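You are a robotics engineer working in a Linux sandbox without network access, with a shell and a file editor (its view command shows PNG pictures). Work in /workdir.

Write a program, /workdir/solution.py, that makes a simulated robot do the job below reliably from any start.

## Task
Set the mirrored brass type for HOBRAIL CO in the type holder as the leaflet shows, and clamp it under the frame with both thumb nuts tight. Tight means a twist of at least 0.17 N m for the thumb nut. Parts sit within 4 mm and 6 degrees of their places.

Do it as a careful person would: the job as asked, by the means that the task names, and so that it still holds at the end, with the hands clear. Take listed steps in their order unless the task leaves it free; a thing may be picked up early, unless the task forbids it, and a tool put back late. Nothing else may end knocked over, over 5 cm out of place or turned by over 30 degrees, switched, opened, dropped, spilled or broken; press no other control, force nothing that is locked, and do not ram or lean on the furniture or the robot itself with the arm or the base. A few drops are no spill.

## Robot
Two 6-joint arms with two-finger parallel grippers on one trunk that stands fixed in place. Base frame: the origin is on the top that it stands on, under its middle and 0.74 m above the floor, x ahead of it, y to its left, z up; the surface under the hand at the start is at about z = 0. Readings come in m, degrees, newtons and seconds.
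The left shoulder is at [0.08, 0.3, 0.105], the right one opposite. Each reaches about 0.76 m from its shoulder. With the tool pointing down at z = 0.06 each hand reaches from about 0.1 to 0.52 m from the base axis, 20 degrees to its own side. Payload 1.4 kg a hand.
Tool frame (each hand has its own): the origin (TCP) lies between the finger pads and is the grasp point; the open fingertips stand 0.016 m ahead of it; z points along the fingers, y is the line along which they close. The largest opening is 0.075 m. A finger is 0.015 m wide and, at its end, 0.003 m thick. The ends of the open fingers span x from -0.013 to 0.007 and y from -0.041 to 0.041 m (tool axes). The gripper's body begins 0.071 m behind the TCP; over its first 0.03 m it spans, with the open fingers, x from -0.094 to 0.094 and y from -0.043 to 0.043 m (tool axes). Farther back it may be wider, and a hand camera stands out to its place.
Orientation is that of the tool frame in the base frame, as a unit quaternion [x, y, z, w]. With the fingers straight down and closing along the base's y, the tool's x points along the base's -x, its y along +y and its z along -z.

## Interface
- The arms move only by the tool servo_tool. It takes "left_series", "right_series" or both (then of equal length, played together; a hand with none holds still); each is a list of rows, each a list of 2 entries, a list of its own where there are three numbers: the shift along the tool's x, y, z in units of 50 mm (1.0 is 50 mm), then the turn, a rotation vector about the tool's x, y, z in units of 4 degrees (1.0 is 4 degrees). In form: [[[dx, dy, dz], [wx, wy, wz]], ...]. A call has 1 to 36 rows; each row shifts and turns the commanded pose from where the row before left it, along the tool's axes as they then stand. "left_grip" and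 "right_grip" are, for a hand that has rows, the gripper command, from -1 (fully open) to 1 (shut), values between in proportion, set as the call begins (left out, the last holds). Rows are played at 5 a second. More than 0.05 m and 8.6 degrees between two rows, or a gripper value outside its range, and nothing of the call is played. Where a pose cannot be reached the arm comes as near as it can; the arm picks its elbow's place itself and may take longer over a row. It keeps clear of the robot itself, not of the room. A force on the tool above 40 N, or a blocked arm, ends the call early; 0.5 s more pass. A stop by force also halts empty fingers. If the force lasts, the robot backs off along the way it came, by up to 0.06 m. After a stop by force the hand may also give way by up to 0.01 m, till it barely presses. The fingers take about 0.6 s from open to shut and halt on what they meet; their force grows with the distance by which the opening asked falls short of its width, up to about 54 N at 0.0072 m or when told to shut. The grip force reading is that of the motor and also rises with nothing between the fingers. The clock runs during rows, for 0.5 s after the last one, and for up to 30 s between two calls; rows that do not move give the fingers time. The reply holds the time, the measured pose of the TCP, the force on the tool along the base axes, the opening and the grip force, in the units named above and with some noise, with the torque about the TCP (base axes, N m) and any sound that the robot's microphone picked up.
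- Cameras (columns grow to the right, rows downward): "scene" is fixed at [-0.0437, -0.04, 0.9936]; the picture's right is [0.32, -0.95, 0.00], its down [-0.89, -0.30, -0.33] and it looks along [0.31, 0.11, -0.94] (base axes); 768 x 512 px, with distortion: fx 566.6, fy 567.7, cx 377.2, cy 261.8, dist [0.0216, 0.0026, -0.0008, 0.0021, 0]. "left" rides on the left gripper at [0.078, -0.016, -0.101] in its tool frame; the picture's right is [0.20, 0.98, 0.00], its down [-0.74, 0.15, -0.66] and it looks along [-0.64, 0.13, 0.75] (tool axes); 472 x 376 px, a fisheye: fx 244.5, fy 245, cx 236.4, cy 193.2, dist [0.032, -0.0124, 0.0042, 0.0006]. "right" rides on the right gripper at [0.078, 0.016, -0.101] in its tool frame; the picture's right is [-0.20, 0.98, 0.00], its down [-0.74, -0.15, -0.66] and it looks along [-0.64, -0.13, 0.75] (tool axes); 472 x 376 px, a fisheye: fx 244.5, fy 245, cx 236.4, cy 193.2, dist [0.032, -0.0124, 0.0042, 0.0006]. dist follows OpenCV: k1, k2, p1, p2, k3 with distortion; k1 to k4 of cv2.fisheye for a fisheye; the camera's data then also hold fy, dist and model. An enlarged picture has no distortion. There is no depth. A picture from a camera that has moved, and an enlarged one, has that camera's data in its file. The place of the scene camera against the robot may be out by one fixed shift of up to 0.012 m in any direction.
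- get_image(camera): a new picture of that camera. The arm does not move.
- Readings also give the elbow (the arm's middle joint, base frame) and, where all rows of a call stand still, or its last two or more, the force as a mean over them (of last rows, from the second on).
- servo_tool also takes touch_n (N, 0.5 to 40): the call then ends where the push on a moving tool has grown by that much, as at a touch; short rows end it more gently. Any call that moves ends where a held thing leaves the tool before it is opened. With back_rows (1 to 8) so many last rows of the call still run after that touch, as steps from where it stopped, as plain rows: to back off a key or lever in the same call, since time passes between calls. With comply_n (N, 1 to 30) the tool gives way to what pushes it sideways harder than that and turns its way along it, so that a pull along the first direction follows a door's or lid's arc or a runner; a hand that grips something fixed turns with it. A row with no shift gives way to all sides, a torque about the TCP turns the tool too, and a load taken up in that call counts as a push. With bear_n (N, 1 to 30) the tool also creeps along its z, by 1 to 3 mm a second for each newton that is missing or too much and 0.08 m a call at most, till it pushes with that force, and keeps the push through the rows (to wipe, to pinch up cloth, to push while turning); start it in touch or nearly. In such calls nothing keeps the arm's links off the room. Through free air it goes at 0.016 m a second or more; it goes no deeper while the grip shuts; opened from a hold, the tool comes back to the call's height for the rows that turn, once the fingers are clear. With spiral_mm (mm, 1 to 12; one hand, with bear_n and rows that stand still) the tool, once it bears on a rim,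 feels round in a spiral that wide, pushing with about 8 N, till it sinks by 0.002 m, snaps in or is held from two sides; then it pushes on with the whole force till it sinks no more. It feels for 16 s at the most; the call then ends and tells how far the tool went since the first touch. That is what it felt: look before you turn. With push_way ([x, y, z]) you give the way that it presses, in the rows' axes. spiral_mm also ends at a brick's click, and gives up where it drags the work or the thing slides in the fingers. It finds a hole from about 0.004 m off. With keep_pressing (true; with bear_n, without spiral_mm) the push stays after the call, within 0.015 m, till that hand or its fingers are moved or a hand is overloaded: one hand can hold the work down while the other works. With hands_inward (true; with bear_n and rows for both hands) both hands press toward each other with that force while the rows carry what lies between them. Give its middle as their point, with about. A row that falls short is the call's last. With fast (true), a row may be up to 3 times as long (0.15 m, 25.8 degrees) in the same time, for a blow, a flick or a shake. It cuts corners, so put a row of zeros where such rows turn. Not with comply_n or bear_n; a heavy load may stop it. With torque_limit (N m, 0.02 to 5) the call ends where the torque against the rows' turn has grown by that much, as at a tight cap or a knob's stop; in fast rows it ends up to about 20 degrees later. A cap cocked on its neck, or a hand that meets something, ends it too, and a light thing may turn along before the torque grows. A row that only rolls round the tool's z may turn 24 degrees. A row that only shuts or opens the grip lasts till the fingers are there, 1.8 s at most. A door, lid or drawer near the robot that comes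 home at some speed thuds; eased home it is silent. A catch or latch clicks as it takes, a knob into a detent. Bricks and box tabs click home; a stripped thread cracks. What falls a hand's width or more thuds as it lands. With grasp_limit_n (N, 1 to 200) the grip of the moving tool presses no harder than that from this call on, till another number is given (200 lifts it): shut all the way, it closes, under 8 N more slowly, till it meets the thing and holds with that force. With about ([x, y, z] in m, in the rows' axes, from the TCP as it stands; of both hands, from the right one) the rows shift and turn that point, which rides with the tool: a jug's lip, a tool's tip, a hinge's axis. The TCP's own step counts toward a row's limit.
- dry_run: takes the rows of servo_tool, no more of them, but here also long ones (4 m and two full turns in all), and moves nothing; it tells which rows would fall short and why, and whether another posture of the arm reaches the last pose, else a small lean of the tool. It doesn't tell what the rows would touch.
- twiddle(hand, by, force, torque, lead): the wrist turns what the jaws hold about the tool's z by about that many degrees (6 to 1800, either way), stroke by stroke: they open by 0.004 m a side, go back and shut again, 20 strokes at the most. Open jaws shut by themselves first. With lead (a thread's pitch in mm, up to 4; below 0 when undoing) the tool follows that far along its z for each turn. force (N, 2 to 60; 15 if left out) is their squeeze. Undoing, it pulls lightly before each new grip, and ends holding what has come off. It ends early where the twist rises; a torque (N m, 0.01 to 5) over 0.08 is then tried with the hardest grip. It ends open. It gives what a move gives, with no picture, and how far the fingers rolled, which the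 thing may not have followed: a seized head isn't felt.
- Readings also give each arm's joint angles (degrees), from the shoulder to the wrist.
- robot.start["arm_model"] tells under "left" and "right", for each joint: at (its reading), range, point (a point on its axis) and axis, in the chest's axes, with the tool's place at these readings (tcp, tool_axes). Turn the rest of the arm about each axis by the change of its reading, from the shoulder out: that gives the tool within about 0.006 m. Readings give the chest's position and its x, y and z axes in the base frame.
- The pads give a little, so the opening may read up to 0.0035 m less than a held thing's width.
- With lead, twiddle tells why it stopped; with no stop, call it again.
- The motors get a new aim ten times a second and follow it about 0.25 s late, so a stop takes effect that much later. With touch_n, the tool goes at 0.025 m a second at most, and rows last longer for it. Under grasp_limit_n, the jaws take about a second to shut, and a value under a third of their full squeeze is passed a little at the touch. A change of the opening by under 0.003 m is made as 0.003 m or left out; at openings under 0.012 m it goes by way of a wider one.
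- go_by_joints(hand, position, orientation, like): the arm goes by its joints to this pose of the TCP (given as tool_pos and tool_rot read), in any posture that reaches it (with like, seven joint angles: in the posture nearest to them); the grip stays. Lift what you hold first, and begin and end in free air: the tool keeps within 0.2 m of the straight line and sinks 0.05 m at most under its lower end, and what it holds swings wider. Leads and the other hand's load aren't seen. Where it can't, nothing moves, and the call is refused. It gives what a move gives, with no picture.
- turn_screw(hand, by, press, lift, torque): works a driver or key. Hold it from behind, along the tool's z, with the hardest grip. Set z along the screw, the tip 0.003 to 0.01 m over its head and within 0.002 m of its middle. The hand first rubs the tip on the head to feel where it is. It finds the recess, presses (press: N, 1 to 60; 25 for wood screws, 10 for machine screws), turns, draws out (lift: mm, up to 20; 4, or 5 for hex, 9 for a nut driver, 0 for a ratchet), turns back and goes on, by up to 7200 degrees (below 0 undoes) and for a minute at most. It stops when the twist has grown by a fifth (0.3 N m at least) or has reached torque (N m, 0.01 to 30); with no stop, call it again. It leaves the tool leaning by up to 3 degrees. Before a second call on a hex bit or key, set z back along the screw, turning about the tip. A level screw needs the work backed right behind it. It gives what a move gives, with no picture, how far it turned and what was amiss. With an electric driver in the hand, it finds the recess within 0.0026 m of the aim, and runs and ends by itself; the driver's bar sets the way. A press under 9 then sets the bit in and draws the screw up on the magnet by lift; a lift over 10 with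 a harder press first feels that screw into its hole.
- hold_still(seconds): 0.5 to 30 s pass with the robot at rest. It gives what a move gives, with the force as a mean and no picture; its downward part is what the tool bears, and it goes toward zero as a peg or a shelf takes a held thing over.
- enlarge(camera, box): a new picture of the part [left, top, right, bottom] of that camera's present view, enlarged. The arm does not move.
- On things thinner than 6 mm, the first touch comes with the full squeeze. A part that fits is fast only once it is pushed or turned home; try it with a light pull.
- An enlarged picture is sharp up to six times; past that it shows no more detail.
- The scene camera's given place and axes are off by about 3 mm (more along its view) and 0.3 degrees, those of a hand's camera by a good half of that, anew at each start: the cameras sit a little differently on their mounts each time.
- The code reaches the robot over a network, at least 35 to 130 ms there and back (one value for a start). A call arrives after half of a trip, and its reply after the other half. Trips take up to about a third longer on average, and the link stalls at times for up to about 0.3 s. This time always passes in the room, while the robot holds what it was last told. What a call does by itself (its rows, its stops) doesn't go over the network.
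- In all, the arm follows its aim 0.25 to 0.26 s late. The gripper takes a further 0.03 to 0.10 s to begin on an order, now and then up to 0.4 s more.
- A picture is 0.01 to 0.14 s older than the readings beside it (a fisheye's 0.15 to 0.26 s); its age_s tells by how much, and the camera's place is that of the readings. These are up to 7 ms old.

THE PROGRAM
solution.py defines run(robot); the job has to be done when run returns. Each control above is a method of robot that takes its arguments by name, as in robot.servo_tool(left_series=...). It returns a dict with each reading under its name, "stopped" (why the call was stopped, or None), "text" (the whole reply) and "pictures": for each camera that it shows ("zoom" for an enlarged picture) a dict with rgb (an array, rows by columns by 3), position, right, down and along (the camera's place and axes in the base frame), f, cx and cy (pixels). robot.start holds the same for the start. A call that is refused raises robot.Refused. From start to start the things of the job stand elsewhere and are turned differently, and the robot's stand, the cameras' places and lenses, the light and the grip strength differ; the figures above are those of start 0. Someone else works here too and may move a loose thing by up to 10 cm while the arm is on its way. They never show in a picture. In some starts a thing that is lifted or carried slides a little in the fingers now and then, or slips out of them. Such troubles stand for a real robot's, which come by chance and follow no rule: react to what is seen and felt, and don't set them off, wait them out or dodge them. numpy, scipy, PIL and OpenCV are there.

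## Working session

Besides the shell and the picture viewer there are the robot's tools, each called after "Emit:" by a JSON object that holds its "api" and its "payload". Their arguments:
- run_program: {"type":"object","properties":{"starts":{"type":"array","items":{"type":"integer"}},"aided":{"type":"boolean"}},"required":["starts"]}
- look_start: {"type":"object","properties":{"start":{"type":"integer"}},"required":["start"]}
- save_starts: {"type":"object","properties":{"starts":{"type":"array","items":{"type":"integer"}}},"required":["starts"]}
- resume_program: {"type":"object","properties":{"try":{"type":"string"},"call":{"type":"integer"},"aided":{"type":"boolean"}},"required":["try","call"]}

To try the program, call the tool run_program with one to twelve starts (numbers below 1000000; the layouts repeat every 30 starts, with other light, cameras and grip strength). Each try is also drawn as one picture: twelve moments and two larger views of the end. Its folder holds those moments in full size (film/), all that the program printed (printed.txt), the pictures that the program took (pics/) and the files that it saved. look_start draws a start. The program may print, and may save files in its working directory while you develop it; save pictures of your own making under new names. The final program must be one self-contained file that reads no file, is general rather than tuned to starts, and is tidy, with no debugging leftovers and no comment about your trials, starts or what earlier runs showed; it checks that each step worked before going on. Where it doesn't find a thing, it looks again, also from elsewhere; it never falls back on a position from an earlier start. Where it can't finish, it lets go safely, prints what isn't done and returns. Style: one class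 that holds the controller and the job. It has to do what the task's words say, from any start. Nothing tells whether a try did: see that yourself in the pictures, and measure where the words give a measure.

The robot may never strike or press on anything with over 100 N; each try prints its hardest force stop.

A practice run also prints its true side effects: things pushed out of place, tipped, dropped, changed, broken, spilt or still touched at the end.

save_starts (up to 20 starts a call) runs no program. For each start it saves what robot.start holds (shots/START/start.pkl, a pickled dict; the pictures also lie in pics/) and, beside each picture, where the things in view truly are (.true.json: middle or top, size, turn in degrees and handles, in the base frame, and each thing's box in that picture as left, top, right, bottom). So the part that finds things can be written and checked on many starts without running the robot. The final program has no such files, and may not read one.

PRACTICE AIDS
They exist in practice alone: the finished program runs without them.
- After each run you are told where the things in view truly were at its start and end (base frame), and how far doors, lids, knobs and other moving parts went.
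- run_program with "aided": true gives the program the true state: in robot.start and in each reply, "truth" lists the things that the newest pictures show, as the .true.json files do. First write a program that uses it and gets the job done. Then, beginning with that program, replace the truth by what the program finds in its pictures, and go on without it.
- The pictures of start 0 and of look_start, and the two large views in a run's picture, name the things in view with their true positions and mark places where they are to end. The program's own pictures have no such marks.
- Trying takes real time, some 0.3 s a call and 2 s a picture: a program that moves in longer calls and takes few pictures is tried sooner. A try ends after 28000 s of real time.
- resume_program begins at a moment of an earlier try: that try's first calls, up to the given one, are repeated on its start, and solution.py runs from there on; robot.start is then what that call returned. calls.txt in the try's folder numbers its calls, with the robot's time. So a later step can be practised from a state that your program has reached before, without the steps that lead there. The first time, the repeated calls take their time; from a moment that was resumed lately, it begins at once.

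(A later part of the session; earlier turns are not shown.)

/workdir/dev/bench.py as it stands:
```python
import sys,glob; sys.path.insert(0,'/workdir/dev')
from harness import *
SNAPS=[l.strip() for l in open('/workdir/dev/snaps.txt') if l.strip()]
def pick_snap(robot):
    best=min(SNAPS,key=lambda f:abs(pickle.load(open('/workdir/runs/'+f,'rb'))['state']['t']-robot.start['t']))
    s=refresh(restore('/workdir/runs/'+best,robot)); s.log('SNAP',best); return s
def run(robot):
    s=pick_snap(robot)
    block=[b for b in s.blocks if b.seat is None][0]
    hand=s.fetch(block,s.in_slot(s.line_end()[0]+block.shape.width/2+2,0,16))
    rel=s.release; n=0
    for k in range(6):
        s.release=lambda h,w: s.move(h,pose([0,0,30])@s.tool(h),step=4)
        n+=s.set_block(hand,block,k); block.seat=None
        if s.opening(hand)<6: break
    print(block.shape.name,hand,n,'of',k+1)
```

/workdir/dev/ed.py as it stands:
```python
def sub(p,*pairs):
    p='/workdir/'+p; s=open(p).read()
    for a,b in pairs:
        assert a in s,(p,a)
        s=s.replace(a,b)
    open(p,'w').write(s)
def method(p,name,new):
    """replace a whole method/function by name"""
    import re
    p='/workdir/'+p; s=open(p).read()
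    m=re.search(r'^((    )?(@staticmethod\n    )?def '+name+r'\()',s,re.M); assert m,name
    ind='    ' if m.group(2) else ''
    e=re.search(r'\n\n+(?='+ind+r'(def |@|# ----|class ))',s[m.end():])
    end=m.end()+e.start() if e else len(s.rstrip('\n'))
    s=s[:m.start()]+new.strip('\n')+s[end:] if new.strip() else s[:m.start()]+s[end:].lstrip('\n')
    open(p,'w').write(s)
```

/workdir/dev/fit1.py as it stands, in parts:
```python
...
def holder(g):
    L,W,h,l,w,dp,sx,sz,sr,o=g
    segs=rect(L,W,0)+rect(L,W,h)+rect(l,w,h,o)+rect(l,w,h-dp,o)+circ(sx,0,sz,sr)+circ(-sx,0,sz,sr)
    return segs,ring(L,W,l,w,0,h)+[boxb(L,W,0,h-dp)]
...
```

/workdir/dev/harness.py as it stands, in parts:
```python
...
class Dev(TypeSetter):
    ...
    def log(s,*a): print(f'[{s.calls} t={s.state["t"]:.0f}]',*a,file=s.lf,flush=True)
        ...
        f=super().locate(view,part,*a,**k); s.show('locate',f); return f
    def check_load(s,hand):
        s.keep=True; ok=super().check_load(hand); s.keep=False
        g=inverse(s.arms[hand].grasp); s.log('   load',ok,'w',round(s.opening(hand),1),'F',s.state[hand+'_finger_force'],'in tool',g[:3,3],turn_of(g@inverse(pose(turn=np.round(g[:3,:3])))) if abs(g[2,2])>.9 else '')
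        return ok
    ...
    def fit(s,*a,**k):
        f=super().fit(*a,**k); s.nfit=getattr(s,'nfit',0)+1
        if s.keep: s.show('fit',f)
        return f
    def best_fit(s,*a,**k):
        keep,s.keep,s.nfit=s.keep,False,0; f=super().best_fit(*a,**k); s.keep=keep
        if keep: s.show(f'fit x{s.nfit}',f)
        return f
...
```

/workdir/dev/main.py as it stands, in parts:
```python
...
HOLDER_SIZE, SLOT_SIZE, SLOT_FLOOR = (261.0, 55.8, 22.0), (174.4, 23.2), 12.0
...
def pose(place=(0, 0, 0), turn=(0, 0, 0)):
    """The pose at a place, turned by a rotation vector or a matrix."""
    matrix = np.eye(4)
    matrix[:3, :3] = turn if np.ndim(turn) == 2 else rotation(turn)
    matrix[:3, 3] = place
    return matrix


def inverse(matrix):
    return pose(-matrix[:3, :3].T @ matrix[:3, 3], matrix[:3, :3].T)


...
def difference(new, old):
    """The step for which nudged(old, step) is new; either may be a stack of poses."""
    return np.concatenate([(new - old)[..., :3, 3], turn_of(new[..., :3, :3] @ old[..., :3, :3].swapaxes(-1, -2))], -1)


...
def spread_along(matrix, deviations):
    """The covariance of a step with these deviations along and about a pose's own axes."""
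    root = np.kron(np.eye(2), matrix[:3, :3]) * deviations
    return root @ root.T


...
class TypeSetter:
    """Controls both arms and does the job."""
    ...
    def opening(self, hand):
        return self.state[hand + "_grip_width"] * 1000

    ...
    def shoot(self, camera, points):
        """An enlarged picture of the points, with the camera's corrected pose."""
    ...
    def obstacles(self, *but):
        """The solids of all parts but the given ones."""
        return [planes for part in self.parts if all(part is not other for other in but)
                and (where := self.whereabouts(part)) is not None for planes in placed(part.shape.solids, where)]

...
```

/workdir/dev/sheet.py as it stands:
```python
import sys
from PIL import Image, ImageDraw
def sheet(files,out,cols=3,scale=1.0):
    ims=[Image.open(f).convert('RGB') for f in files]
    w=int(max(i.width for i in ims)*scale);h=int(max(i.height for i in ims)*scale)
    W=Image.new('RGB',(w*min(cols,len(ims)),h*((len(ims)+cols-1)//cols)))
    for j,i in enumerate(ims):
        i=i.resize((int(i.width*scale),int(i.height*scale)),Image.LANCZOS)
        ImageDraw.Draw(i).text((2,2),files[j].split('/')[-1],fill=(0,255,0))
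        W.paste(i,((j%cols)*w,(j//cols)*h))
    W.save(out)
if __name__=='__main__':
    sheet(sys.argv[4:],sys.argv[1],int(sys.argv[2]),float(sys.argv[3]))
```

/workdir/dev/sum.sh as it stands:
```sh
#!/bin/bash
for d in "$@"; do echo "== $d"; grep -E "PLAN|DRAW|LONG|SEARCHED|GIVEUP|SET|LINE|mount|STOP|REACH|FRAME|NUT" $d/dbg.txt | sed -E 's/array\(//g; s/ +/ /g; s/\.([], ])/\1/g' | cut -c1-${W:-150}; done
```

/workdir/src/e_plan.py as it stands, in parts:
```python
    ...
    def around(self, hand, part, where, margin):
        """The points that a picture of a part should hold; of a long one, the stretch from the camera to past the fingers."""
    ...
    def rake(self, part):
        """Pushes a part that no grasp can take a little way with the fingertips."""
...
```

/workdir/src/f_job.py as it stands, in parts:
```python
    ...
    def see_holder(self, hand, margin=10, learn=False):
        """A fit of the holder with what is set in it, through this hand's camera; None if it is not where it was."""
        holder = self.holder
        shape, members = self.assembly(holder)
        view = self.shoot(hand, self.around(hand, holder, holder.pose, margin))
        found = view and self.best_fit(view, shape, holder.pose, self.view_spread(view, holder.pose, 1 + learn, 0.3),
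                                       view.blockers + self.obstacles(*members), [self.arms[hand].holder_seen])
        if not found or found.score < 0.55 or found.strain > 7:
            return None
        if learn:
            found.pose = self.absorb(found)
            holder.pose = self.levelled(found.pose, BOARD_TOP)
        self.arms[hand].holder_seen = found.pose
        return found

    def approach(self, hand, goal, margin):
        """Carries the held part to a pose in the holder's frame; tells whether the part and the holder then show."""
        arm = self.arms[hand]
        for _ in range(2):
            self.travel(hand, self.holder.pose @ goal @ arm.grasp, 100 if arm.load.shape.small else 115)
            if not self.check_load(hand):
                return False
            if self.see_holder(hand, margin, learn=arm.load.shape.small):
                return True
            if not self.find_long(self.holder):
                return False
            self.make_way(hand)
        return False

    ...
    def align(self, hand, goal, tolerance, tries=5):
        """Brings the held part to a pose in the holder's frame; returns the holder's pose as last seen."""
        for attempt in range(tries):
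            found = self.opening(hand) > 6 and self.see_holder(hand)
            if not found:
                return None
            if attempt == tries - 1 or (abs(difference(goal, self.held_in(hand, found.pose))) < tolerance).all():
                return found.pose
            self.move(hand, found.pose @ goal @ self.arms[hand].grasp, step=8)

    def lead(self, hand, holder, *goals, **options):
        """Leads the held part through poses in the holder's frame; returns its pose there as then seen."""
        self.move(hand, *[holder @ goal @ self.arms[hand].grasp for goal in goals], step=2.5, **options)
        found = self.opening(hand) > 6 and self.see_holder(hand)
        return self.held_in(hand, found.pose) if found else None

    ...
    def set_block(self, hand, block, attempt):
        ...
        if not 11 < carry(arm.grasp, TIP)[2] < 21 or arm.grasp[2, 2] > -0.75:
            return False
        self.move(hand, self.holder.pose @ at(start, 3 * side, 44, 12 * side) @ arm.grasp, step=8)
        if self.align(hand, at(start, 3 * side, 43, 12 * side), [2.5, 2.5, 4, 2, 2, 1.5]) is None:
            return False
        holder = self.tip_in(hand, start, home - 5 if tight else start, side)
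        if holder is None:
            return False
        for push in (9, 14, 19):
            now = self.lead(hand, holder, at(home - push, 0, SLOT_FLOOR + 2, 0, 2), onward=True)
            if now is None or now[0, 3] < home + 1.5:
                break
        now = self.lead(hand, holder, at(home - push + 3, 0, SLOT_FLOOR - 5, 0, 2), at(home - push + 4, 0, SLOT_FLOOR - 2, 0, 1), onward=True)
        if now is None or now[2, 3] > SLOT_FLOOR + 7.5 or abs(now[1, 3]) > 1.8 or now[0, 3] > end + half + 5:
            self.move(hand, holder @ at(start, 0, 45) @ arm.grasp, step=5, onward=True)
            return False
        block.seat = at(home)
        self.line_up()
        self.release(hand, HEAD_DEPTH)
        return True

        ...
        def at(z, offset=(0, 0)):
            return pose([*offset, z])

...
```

Emit:
{"api": "resume_program", "payload": {"try": "025_start12", "call": 197, "aided": true}}

```text
start 12: the program ran to its end; ended at 540 s after 179 calls; force stops 0; side effects: type is still touched; picture: runs/028_start12/film.png
truly, at the start (base frame, m): type holder middle [0.275, 0.09, 0.03], turned -90.0 degrees; letter h block middle [0.194, -0.162, 0.024], turned -19.0 degrees; letter o block middle [0.273, 0.469, 0.024], turned 47.0 degrees; letter b block middle [0.477, -0.189, 0.024], turned -15.0 degrees; letter r block middle [0.431, 0.335, 0.024], turned 157.0 degrees; letter a block middle [0.255, 0.328, 0.024], turned -170.0 degrees; letter i block middle [0.492, 0.068, 0.024], turned 92.0 degrees; letter l block middle [0.438, -0.022, 0.024], turned 166.0 degrees; spacer block middle [0.182, 0.337, 0.024], turned -57.0 degrees; letter c block middle [0.196, -0.217, 0.024], turned -101.0 degrees; letter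 o block middle [0.477, 0.124, 0.024], turned 23.0 degrees; clamp frame middle [0.38, 0.09, 0.024], turned -90.0 degrees; thumb nut middle [0.464, 0.294, 0.02], turned -176.0 degrees; thumb nut middle [0.423, -0.071, 0.02], turned 84.0 degrees; type board middle [0.345, 0.09, 0.01], turned -90.0 degrees; blue t-shirt middle [0.282, -0.519, 0.032], its own corners (two of the hem, then the upper outer ends) [[0.361, -0.515, 0.001], [0.289, -0.523, 0.001], [0.233, -0.421, 0.001], [0.337, -0.596, 0.001]], the middle of its top edge [0.198, -0.497, 0.005], 20% lying open
truly, at the end (base frame, m): type holder middle [0.275, 0.089, 0.03], turned -90.0 degrees; letter h block middle [0.275, 0.011, 0.037], turned 90.0 degrees; letter o block middle [0.273, 0.469, 0.024], turned 47.0 degrees; letter b block middle [0.274, 0.048, 0.057], turned -89.0 degrees; letter r block middle [0.431, 0.335, 0.024], turned 157.0 degrees; letter a block middle [0.255, 0.328, 0.024], turned -170.0 degrees; letter i block middle [0.492, 0.068, 0.024], turned 92.0 degrees; letter l block middle [0.438, -0.022, 0.024], turned 166.0 degrees; spacer block middle [0.182, 0.337, 0.024], turned -57.0 degrees; letter o block middle [0.275, 0.031, 0.037], turned -90.0 degrees; clamp frame middle [0.38, 0.09, 0.024], turned -90.0 degrees; thumb nut middle [0.464, 0.294, 0.02], turned -176.0 degrees; thumb nut middle [0.423, -0.071, 0.02], turned 84.0 degrees; type board middle [0.345, 0.09, 0.01], turned -90.0 degrees; blue t-shirt middle [0.282, -0.519, 0.032], its own corners (two of the hem, then the upper outer ends) [[0.361, -0.515, 0.001], [0.289, -0.523, 0.001], [0.233, -0.421, 0.001], [0.337, -0.596, 0.001]], the middle of its top edge [0.198, -0.497, 0.005], 20% lying open; type leaflet middle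 [0.615, 0.09, 0.133], turned -90.0 degrees
B left 6 of 6
```

```bash
cd /workdir; for d in runs/027* runs/028*; do grep -B4 "SET" $d/dbg.txt | grep -E " at |SET" | cut -c1-140 | sed 's/  */ /g'; done
```

```text
[149 t=245] at [-76.8 -0.9 12.4] [-0.9 0.6 -0.1] F [0.3, 1.8, -0.1] TRUE [-78.01 -0.36 12.5 ] tilt 2
[151 t=247] at [-76.6 -1. 12.1] [-0.6 0.1 -0.1] F [-0.1, 1.8, -0.2] TRUE [-78.01 -0.36 12.5 ] tilt 2
[152 t=250] SET H right True
[166 t=264] at [-76.7 -0.2 13. ] [-1.1 0.8 -0. ] F [0.6, 4.7, -1.8] TRUE [-78.02 0.64 13.5 ] tilt 2
[168 t=266] at [-76.9 -0.7 12.2] [-1.1 0.5 -0. ] F [-1.1, 0.5, 0.0] TRUE [-78.01 -0.36 12.5 ] tilt 2
[169 t=268] SET H right True
[189 t=286] at [-76.8 -0.6 14.1] [-1. -0.8 -0.1] F [-0.2, 3.2, -1.3] TRUE [-78.01 -0.36 14.5 ] tilt 1
[191 t=288] at [-76.6 -0.9 12. ] [-0.6 -1.2 0.3] F [-0.6, 3.1, -1.1] TRUE [-77.01 -0.34 12.5 ] tilt 0
[192 t=290] SET H right True
[210 t=306] at [-77.1 -0.4 13.2] [-1.1 0.5 0. ] F [0.5, 2.9, 0.0] TRUE [-77.01 -0.34 12.5 ] tilt 2
[212 t=308] at [-77.1 -0.4 13.6] [-0.5 0.2 0. ] F [-1.6, 1.3, -0.6] TRUE [-77.01 -0.34 12.5 ] tilt 2
[213 t=311] SET H right True
[239 t=332] at [-76.7 -0.7 14.3] [-0.8 -0.7 0.3] F [-1.2, 1.2, -0.9] TRUE [-77.01 -0.34 14.5 ] tilt 1
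[241 t=334] at [-76.3 -0.6 11.6] [-0.8 -0.7 0.3] F [0.1, 2.7, -0.4] TRUE [-77.01 -0.34 11.5 ] tilt 1
[242 t=337] SET H right True
[264 t=354] at [-67.7 0.5 20.8] [-2.1 -1.5 0.1] F [-0.3, -0.3, 3.1] TRUE [-69.02 0.8 12.5 ] tilt 4
[266 t=357] at [-67.1 0. 20.4] [-2. -1.5 0.2] F [-0.7, -0.1, 5.1] TRUE [-69.02 0.8 12.5 ] tilt 3
[267 t=360] SET H right False
[260 t=417] at [-37.9 -0.2 14.4] [-1.3 -2.2 0.6] F [0.2, 1.8, 0.2] TRUE [-39. 0. 15.5] tilt 3
[262 t=419] at [-37.9 -0.5 14.4] [-2. -2.5 0.6] F [-1.3, 3.2, 1.9] TRUE [-39. 0. 15.5] tilt 4
[263 t=422] SET B left True
[283 t=441] at [-39.9 0.2 16.1] [-0.7 0.2 0.7] F [-1.1, 1.5, -1.3] TRUE [-41. 0. 17.5] tilt 1
[285 t=443] at [-36.8 0.2 13.2] [-1.1 -0.1 1. ] F [0.1, 1.2, -0.5] TRUE [-38. 0. 14.5] tilt 2
[286 t=446] SET B left True
[304 t=464] at [-34. -0.6 13.1] [-1.7 -3.4 0.9] F [0.1, 3.1, -0.4] TRUE [-37. 0. 14.5] tilt 5
[306 t=466] at [-34.7 -0.5 12.5] [-1.7 -3.7 0.9] F [-0.5, 4.6, 1.7] TRUE [-36. 0. 13.5] tilt 5
[307 t=469] SET B left True
[327 t=488] at [-39.6 0.4 16.4] [-0.7 0.5 0.7] F [0.0, 1.6, -0.6] TRUE [-41. 0. 16.5] tilt 2
[329 t=490] at [-38.5 0.2 15. ] [-1.1 0.3 0.5] F [0.5, 1.2, 0.2] TRUE [-40. 0. 15.5] tilt 2
[330 t=493] SET B left True
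[350 t=511] at [-33.8 -0.2 13.1] [-1.6 -3. 0.9] F [0.0, 4.2, 0.6] TRUE [-37. 0. 13.5] tilt 4
[352 t=514] at [-34.2 -0.5 12.5] [-2.1 -3.8 0.5] F [0.2, 3.7, 0.9] TRUE [-36. 0. 13.5] tilt 5
[353 t=516] SET B left True
[373 t=535] at [-36.7 0.5 14.5] [-0.5 -2.6 0.8] F [-0.1, 2.3, 0.0] TRUE [-37. 0. 15.5] tilt 3
[375 t=538] at [-37.2 0.2 14.3] [-1. -2.7 1.2] F [0.5, 3.0, 3.1] TRUE [-38. 0. 15.5] tilt 3
[376 t=540] SET B left True
```

```bash
cd /workdir/runs/027_start0; awk -F'[[ ]' '$2>=243' dbg.txt | cut -c1-150 | sed 's/  */ /g' | tail -28; n=$(grep "fit x" dbg.txt | tail -1 | awk '{print $3}'); python3 /workdir/dev/sheet.py /workdir/dev/o.png 2 1.0 v$(printf %03d $((n-4))).jpg v$(printf %03d $n).jpg
```

```text
[244 t=339] 104 fit right H sc 0.87 sh 0.77 st 0.6 [ 0.5 -0.3 -0.5 -0.1 -0. 0. ] err [ 9.31 -7.38] yaw -0.2 tz 0.077 tilt 12
[244 t=339] 105 fit right H sc 0.87 sh 0.77 st 0.5 [ 0.5 -0.3 -0.5 -0.1 -0. -0. ] err [ 9.32 -7.37] yaw -0.2 tz 0.077 tilt 12
[244 t=339] load True w 18.0 F 31.9 in tool [ 6.61 -0.39 32.18] [ 0.39 10.74 0.39]
[245 t=339] 106 fit x7 right holder sc 0.77 sh 0.47 st 0.6 [-0. -1.1 0.3 -0.2 0.1 0. ] err [ 5.91 -7.79] yaw 0.2 tz 0.03 tilt 0
[245 t=339] at [-69.7 -4.2 55.7] [-12.7 -2. 0.4] F [0.3, 2.6, -0.7] TRUE [-69.99 -1.22 52.5 ] tilt 12
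[247 t=340] 107 fit x5 right holder sc 0.80 sh 0.34 st 2.0 [-0. 1.6 2.5 -0.2 -0.1 0. ] err [ 5.88 -6.14] yaw 0.2 tz 0.03 tilt 0
[247 t=340] at [-71.7 -3.9 42.4] [-12.2 -0.9 -0. ] F [0.4, -1.8, -1.6] TRUE [-69.99 -1.22 42.5 ] tilt 12
[248 t=340] 108 fit x5 right holder sc 0.80 sh 0.35 st 1.2 [-0.2 0.7 0.5 -0.4 0.1 0. ] err [ 5.68 -7.02] yaw 0.2 tz 0.03 tilt 0
[248 t=340] at [-71. -4. 44.1] [-12.3 -1.1 -0. ] F [0.4, -1.8, -1.6] TRUE [-69.99 -1.22 42.5 ] tilt 12
[250 t=342] 109 fit x8 right holder sc 0.76 sh 0.30 st 3.7 [ 0.3 2.6 4.9 0. -0.5 0.1] err [ 6.22 -5.14] yaw 0.3 tz 0.03 tilt 0
[250 t=342] at [-72.2 -0.7 25.8] [-11.4 0.7 -0.2] F [-0.4, -2.1, -0.4] TRUE [-70.02 0.78 28.5 ] tilt 12
[252 t=344] 110 fit x5 right holder sc 0.80 sh 0.33 st 1.1 [ 0.4 0.3 0.8 -0.3 -0.2 0. ] err [ 6.32 -7.41] yaw 0.2 tz 0.03 tilt 0
[252 t=344] at [-68.9 -3.6 31.5] [-12.3 -0.1 -0.2] F [-0.4, -1.1, -1.4] TRUE [-69.95 -3.22 21.5 ] tilt 15
[254 t=345] 111 fit x6 right holder sc 0.79 sh 0.33 st 1.7 [ 0.2 -0.4 1.4 -0.4 -0.2 0.1] err [ 6.14 -8.14] yaw 0.3 tz 0.03 tilt 0
[254 t=345] at [-68.9 -3.8 29.9] [-12.2 -0.4 -0.1] F [-0.9, -2.7, -1.3] TRUE [-70.95 -3.24 21.5 ] tilt 15
[256 t=347] 112 fit x6 right holder sc 0.79 sh 0.33 st 1.2 [ 0.3 0.8 0.5 -0.3 -0.3 0. ] err [ 6.18 -6.9 ] yaw 0.2 tz 0.03 tilt 0
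[256 t=347] at [-69.9 -2.7 29.9] [-12.2 -0.5 0.1] F [-1.1, 0.8, 4.4] TRUE [-70.97 -2.24 19.5 ] tilt 15
[258 t=348] 113 fit x6 right holder sc 0.79 sh 0.33 st 1.3 [ 0.6 0.7 0.3 -0.4 -0.4 -0. ] err [ 6.47 -6.99] yaw 0.2 tz 0.03 tilt 0
[258 t=348] at [-69.8 -2.7 30. ] [-12.3 -0.7 0.1] F [0.1, 0.3, 3.6] TRUE [-70.97 -2.24 19.5 ] tilt 15
[260 t=349] 114 fit x6 right holder sc 0.78 sh 0.32 st 1.2 [ 0.7 0.7 0.4 -0.2 -0.4 0. ] err [ 6.62 -6.95] yaw 0.2 tz 0.03 tilt 0
[260 t=349] at [-69.8 -2.6 30.1] [-12.4 -0.7 0.1] F [-1.0, 2.0, 5.0] TRUE [-70.97 -2.24 19.5 ] tilt 15
[262 t=350] 115 fit x7 right holder sc 0.77 sh 0.32 st 1.3 [ 0.9 0.8 0.3 -0.3 -0.4 -0. ] err [ 6.77 -6.86] yaw 0.2 tz 0.03 tilt 0
[262 t=350] at [-69.9 -2.5 29.9] [-12.5 -0.8 0.1] F [1.0, 0.7, 4.2] TRUE [-70.97 -2.24 19.5 ] tilt 15
[264 t=354] 116 fit x6 right holder sc 0.78 sh 0.35 st 1.2 [-0.2 -0.3 1.1 0. 0.4 -0. ] err [ 5.68 -8.02] yaw 0.2 tz 0.03 tilt 0
[264 t=354] at [-67.7 0.5 20.8] [-2.1 -1.5 0.1] F [-0.3, -0.3, 3.1] TRUE [-69.02 0.8 12.5 ] tilt 4
[266 t=357] 117 fit x5 right holder sc 0.82 sh 0.35 st 1.3 [-1.2 -0.4 1.4 0.1 0.4 0.1] err [ 4.65 -8.07] yaw 0.2 tz 0.03 tilt 0
[266 t=357] at [-67.1 0. 20.4] [-2. -1.5 0.2] F [-0.7, -0.1, 5.1] TRUE [-69.02 0.8 12.5 ] tilt 3
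[267 t=360] SET H right False
```

View /workdir/dev/o.png

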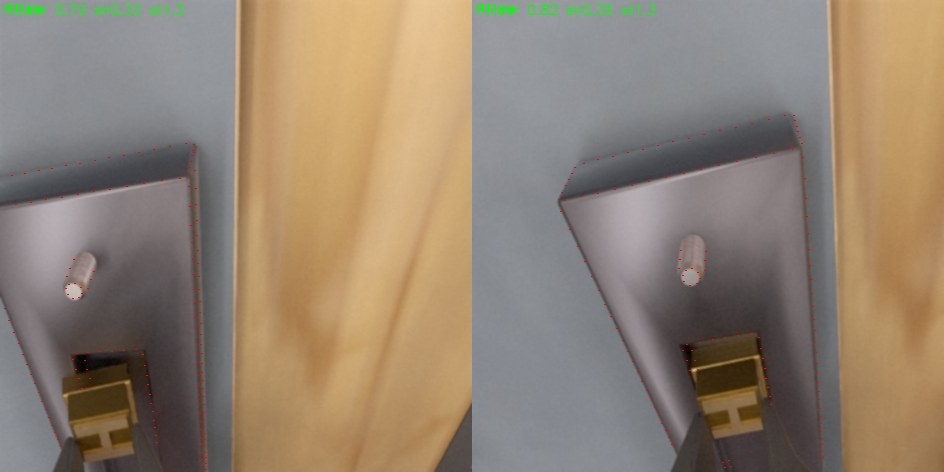

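```bash
cd /workdir; python3 - <<'E'
import sys; sys.path.insert(0,'dev')
from ed import *
method('src/e_plan.py','check_load','''
    def check_load(self, hand, view=None):
        """Measures how the held part sits in the fingers, in a given picture only if it has slid; tells whether it is there."""
        arm, tool = self.arms[hand], self.tool(hand)
        part, guess, given = arm.load, tool @ inverse(arm.grasp), view is not None
        if self.opening(hand) < 6:
            return False
        view = view or self.shoot(hand, self.around(hand, part, guess, 12))
        occluders = view.blockers + self.obstacles(part)

        def freedom(slide, tilt):
            return spread_along(tool, [slide, 0.8, slide, 0.5, tilt, 0.5])

        near = self.fit(view, part.shape, guess, freedom(0.6, 1) if given else freedom(1.5, 3), occluders)
        if given and (near is None or near.score > 0.72):
            return True
        starts = [pose([0, 0, -drop]) @ guess for drop in (0, 4, 8, 12)]
        far = self.best_fit(view, part.shape, guess, freedom(4, 8), occluders, starts[:4 if near is None or near.score < 0.8 else 1])
        if far and far.score > max(0.5, near.score + (0.12 if given else 0.02) if near else 0):
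            arm.grasp = inverse(far.pose) @ tool
        elif near and near.score > 0.5 and not given:
            arm.grasp = inverse(near.pose) @ tool
        elif not given:
            return False
        return True
''')
sub('src/f_job.py',('''        found = view and self.best_fit(view, shape, holder.pose''','''        if view and self.arms[hand].load is not None and not self.check_load(hand, view):
            return None
        found = view and self.best_fit(view, shape, holder.pose'''),
('found = self.opening(hand) > 6 and self.see_holder(hand)','found = self.see_holder(hand)'),
('''        for push in (9, 14, 19):
            now = self.lead(hand, holder, at(home - push, 0, SLOT_FLOOR + 2, 0, 2), onward=True)
            if now is None or now[0, 3] < home + 1.5:
                break
        now = self.lead(hand, holder, at(home - push + 3, 0, SLOT_FLOOR - 5, 0, 2), at(home - push + 4, 0, SLOT_FLOOR - 2, 0, 1), onward=True)
''','''        height = SLOT_FLOOR + 4.5
        for push in (8, 12, 16, 20):
            now = self.lead(hand, holder, at(home - push, 0, height, 0, 3), onward=True)
            if now is None or now[0, 3] < home + 1.3:
                break
            height += np.clip(SLOT_FLOOR + 4.5 - now[2, 3], -3, 2)
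        now = self.lead(hand, holder, *[at(home - push + 1, 0, SLOT_FLOOR - depth, 0, 3) for depth in (5, 1)], onward=True)
'''))
sub('dev/harness.py',('''    def check_load(s,hand):
        s.keep=True; ok=super().check_load(hand); s.keep=False
''','''    def check_load(s,hand,view=None):
        keep,g0=s.keep,s.arms[hand].grasp; s.keep=view is None; ok=super().check_load(hand,view); s.keep=keep
        if view is not None:
            if g0 is not s.arms[hand].grasp: s.log('SLID',difference(inverse(s.arms[hand].grasp),inverse(g0)).round(1))
            return ok
'''))
E
dev/build.sh; sed -i 's/PLAN|DRAW/PLAN|SLID|RAKE|DRAW/' dev/sum.sh; cat >> dev/harness.py <<'E'
def _rake(s,p):
    s.log('RAKE',p.shape.name,p.pose[:3,3].round()); TypeSetter.rake(s,p)
Dev.rake=_rake
E
cp dev/bench.py solution.py
```

```text
(no output)
```

Emit:
{"api": "resume_program", "payload": {"try": "025_start12", "call": 197, "aided": true}}

```text
start 12: the program ran to its end; ended at 542 s after 181 calls; force stops 0; side effects: type is still touched; picture: runs/029_start12/film.png
truly, at the start (base frame, m): type holder middle [0.275, 0.09, 0.03], turned -90.0 degrees; letter h block middle [0.194, -0.162, 0.024], turned -19.0 degrees; letter o block middle [0.273, 0.469, 0.024], turned 47.0 degrees; letter b block middle [0.477, -0.189, 0.024], turned -15.0 degrees; letter r block middle [0.431, 0.335, 0.024], turned 157.0 degrees; letter a block middle [0.255, 0.328, 0.024], turned -170.0 degrees; letter i block middle [0.492, 0.068, 0.024], turned 92.0 degrees; letter l block middle [0.438, -0.022, 0.024], turned 166.0 degrees; spacer block middle [0.182, 0.337, 0.024], turned -57.0 degrees; letter c block middle [0.196, -0.217, 0.024], turned -101.0 degrees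; letter o block middle [0.477, 0.124, 0.024], turned 23.0 degrees; clamp frame middle [0.38, 0.09, 0.024], turned -90.0 degrees; thumb nut middle [0.464, 0.294, 0.02], turned -176.0 degrees; thumb nut middle [0.423, -0.071, 0.02], turned 84.0 degrees; type board middle [0.345, 0.09, 0.01], turned -90.0 degrees; blue t-shirt middle [0.282, -0.519, 0.032], its own corners (two of the hem, then the upper outer ends) [[0.361, -0.515, 0.001], [0.289, -0.523, 0.001], [0.233, -0.421, 0.001], [0.337, -0.596, 0.001]], the middle of its top edge [0.198, -0.497, 0.005], 20% lying open
truly, at the end (base frame, m): type holder middle [0.275, 0.09, 0.03], turned -90.0 degrees; letter h block middle [0.275, 0.012, 0.036], turned 90.0 degrees; letter o block middle [0.273, 0.469, 0.024], turned 47.0 degrees; letter b block middle [0.275, 0.048, 0.062], turned -90.0 degrees; letter r block middle [0.431, 0.335, 0.024], turned 157.0 degrees; letter a block middle [0.255, 0.328, 0.024], turned -170.0 degrees; letter i block middle [0.492, 0.068, 0.024], turned 92.0 degrees; letter l block middle [0.438, -0.022, 0.024], turned 166.0 degrees; spacer block middle [0.182, 0.337, 0.024], turned -57.0 degrees; letter c block middle [0.196, -0.217, 0.024], turned -101.0 degrees; letter o block middle [0.275, 0.031, 0.036], turned -90.0 degrees; clamp frame middle [0.38, 0.09, 0.024], turned -90.0 degrees; thumb nut middle [0.464, 0.294, 0.02], turned -176.0 degrees; thumb nut middle [0.423, -0.071, 0.02], turned 84.0 degrees; type board middle [0.345, 0.09, 0.01], turned -90.0 degrees; blue t-shirt middle [0.282, -0.519, 0.032], its own corners (two of the hem, then the upper outer ends) [[0.361, -0.515, 0.001], [0.289, -0.523, 0.001], [0.233, -0.421, 0.001], [0.337, -0.596, 0.001]], the middle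 of its top edge [0.198, -0.497, 0.005], 20% lying open
B left 6 of 6
```

```bash
cd /workdir; for d in runs/029*; do grep -E " at |SET|SLID" $d/dbg.txt | grep -B3 -E "SET|SLID" | cut -c1-140 | sed 's/  */ /g'; done
```

```text
[264 t=419] at [-39.2 -0.6 13.5] [-1.7 0.5 0.7] F [0.0, 1.6, -0.5] TRUE [-39. 0. 14.5] tilt 2
[266 t=420] at [-40. -0.6 15. ] [-1.7 -0. 0.7] F [-0.1, 2.8, -0.8] TRUE [-41. 0. 16.5] tilt 2
[268 t=423] at [-38.7 -0.8 12.6] [-1.7 -0.4 0.8] F [-0.8, 2.0, 0.8] TRUE [-39. 0. 13.5] tilt 2
[269 t=426] SET B left True
--
[283 t=439] at [-28.4 -0.6 11.6] [-1. 2. 0.3] F [0.6, 0.0, 3.2] TRUE [-29. 0. 12.5] tilt 2
[285 t=442] at [-39.6 0.4 15.8] [-0.8 1.9 0.7] F [-0.2, 0.9, -0.8] TRUE [-40. 0. 16.5] tilt 2
[287 t=444] at [-38.2 0.1 13.1] [-0.8 1.3 0.8] F [0.4, 0.9, -0.3] TRUE [-40. 0. 13.5] tilt 2
[288 t=447] SET B left True
--
[308 t=465] at [-39.6 0.1 15.1] [-1.9 -0.5 0.6] F [0.1, 3.2, -0.4] TRUE [-41. 0. 16.5] tilt 2
[310 t=467] at [-38.9 -0. 16. ] [-1.9 -1.6 0.4] F [-0.7, 3.8, -1.1] TRUE [-41. 0. 17.5] tilt 3
[312 t=470] at [-39.3 -0.2 14.4] [-2.3 -1.5 0.5] F [-0.2, 2.5, 3.5] TRUE [-40. 0. 15.5] tilt 3
[313 t=472] SET B left True
--
[329 t=487] at [-28.3 -0.3 11.1] [-0. 1.9 0.3] F [0.9, -0.3, 3.1] TRUE [-28. 0. 12.5] tilt 1
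[331 t=490] at [-40. -0.1 14.8] [0. 1.6 0.3] F [0.6, 1.4, -1.2] TRUE [-41. 0. 15.5] tilt 1
[333 t=492] at [-37.4 0.1 11.2] [-0.1 1.2 0.4] F [0.2, -0.2, -0.6] TRUE [-38. 0. 12.5] tilt 1
[334 t=495] SET B left True
--
[352 t=512] at [-39.1 -0.3 14.8] [-1.5 0.2 0.3] F [-0.7, 0.9, 0.1] TRUE [-40. 0. 15.5] tilt 2
[354 t=514] at [-39.8 -0.6 15.8] [-1.5 -0.1 0.3] F [-0.1, 2.1, -0.8] TRUE [-41. 0. 16.5] tilt 2
[356 t=517] at [-37.1 -0.6 12.2] [-1.7 -0.7 0.3] F [-1.1, 2.0, 1.4] TRUE [-38. 0. 12.5] tilt 3
[357 t=519] SET B left True
--
[373 t=534] at [-28.8 -0.3 11.3] [-0.9 2.2 0.2] F [0.7, -0.3, 2.2] TRUE [-29. 0. 12.5] tilt 2
[375 t=537] at [-40.1 -0. 15.8] [-1. 2.1 0.3] F [-0.2, 1.0, -0.8] TRUE [-41. 0. 16.5] tilt 2
[377 t=540] at [-40. -0.1 13.9] [-1.1 2.1 0.3] F [-1.0, 1.3, 1.6] TRUE [-41. 0. 14.5] tilt 2
[378 t=542] SET B left True
```

```bash
cd /workdir; ls; ls dev src; wc -l src/*.py dev/main.py; cat dev/build.sh; cat dev/full.py; cat dev/bench.py; cat dev/snaps.txt
```

```text
dev
pics
runs
shots
solution.py
src
start0
dev:
__pycache__
a.png
b.png
ba.py
ba2.py
ba3.py
bench.py
blocks.pkl
build.sh
ed.py
err2_11.pkl
err2_3.pkl
err2_4.pkl
err_11.pkl
err_3.pkl
err_4.pkl
fit1.py
fit2.py
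fit3.py
fit4.py
fit5.py
fit6.py
fit7.py
fit8.py
fit_11.pkl
fit_3.pkl
fit_4.pkl
full.py
geo0.py
harness.py
lib0.py
main.py
o.png
s.png
sheet.py
sheet0.png
sheet1.png
snaps.txt
spot_009_start0.png
spot_009_start14.png
src_bak1
sum.sh
t_col.py
t_k.py
t_nut.py
t_one.py
t_p.py
t_p2.py
t_spot.py
t_tiles.py
v1.py
vis.py

src:
a_head.py
b_arm.py
c_vision.py
d_find.py
e_plan.py
f_job.py
g_nuts.py
h_run.py
   340 src/a_head.py
   189 src/b_arm.py
   281 src/c_vision.py
   287 src/d_find.py
   284 src/e_plan.py
   176 src/f_job.py
    74 src/g_nuts.py
   116 src/h_run.py
  1747 dev/main.py
  3494 total
#!/bin/bash
cd /workdir; cat src/[a-z]_*.py > dev/main.py
import sys; sys.path.insert(0,'/workdir/dev')
from harness import *
def run(robot):
    s=Dev(robot); t=time.time()
    undone=s.work(); s.withdraw(); s.log('END',undone,f'{time.time()-t:.0f}s'); print(undone)
import sys,glob; sys.path.insert(0,'/workdir/dev')
from harness import *
SNAPS=[l.strip() for l in open('/workdir/dev/snaps.txt') if l.strip()]
def pick_snap(robot):
    best=min(SNAPS,key=lambda f:abs(pickle.load(open('/workdir/runs/'+f,'rb'))['state']['t']-robot.start['t']))
    s=refresh(restore('/workdir/runs/'+best,robot)); s.log('SNAP',best); return s
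def run(robot):
    s=pick_snap(robot)
    block=[b for b in s.blocks if b.seat is None][0]
    hand=s.fetch(block,s.in_slot(s.line_end()[0]+block.shape.width/2+2,0,16))
    rel=s.release; n=0
    for k in range(6):
        s.release=lambda h,w: s.move(h,pose([0,0,30])@s.tool(h),step=4)
        n+=s.set_block(hand,block,k); block.seat=None
        if s.opening(hand)<6: break
    print(block.shape.name,hand,n,'of',k+1)
026_start0/snap108.pkl
025_start12/snap197.pkl
026_start14/snap400.pkl
026_start3/snap431.pkl
```

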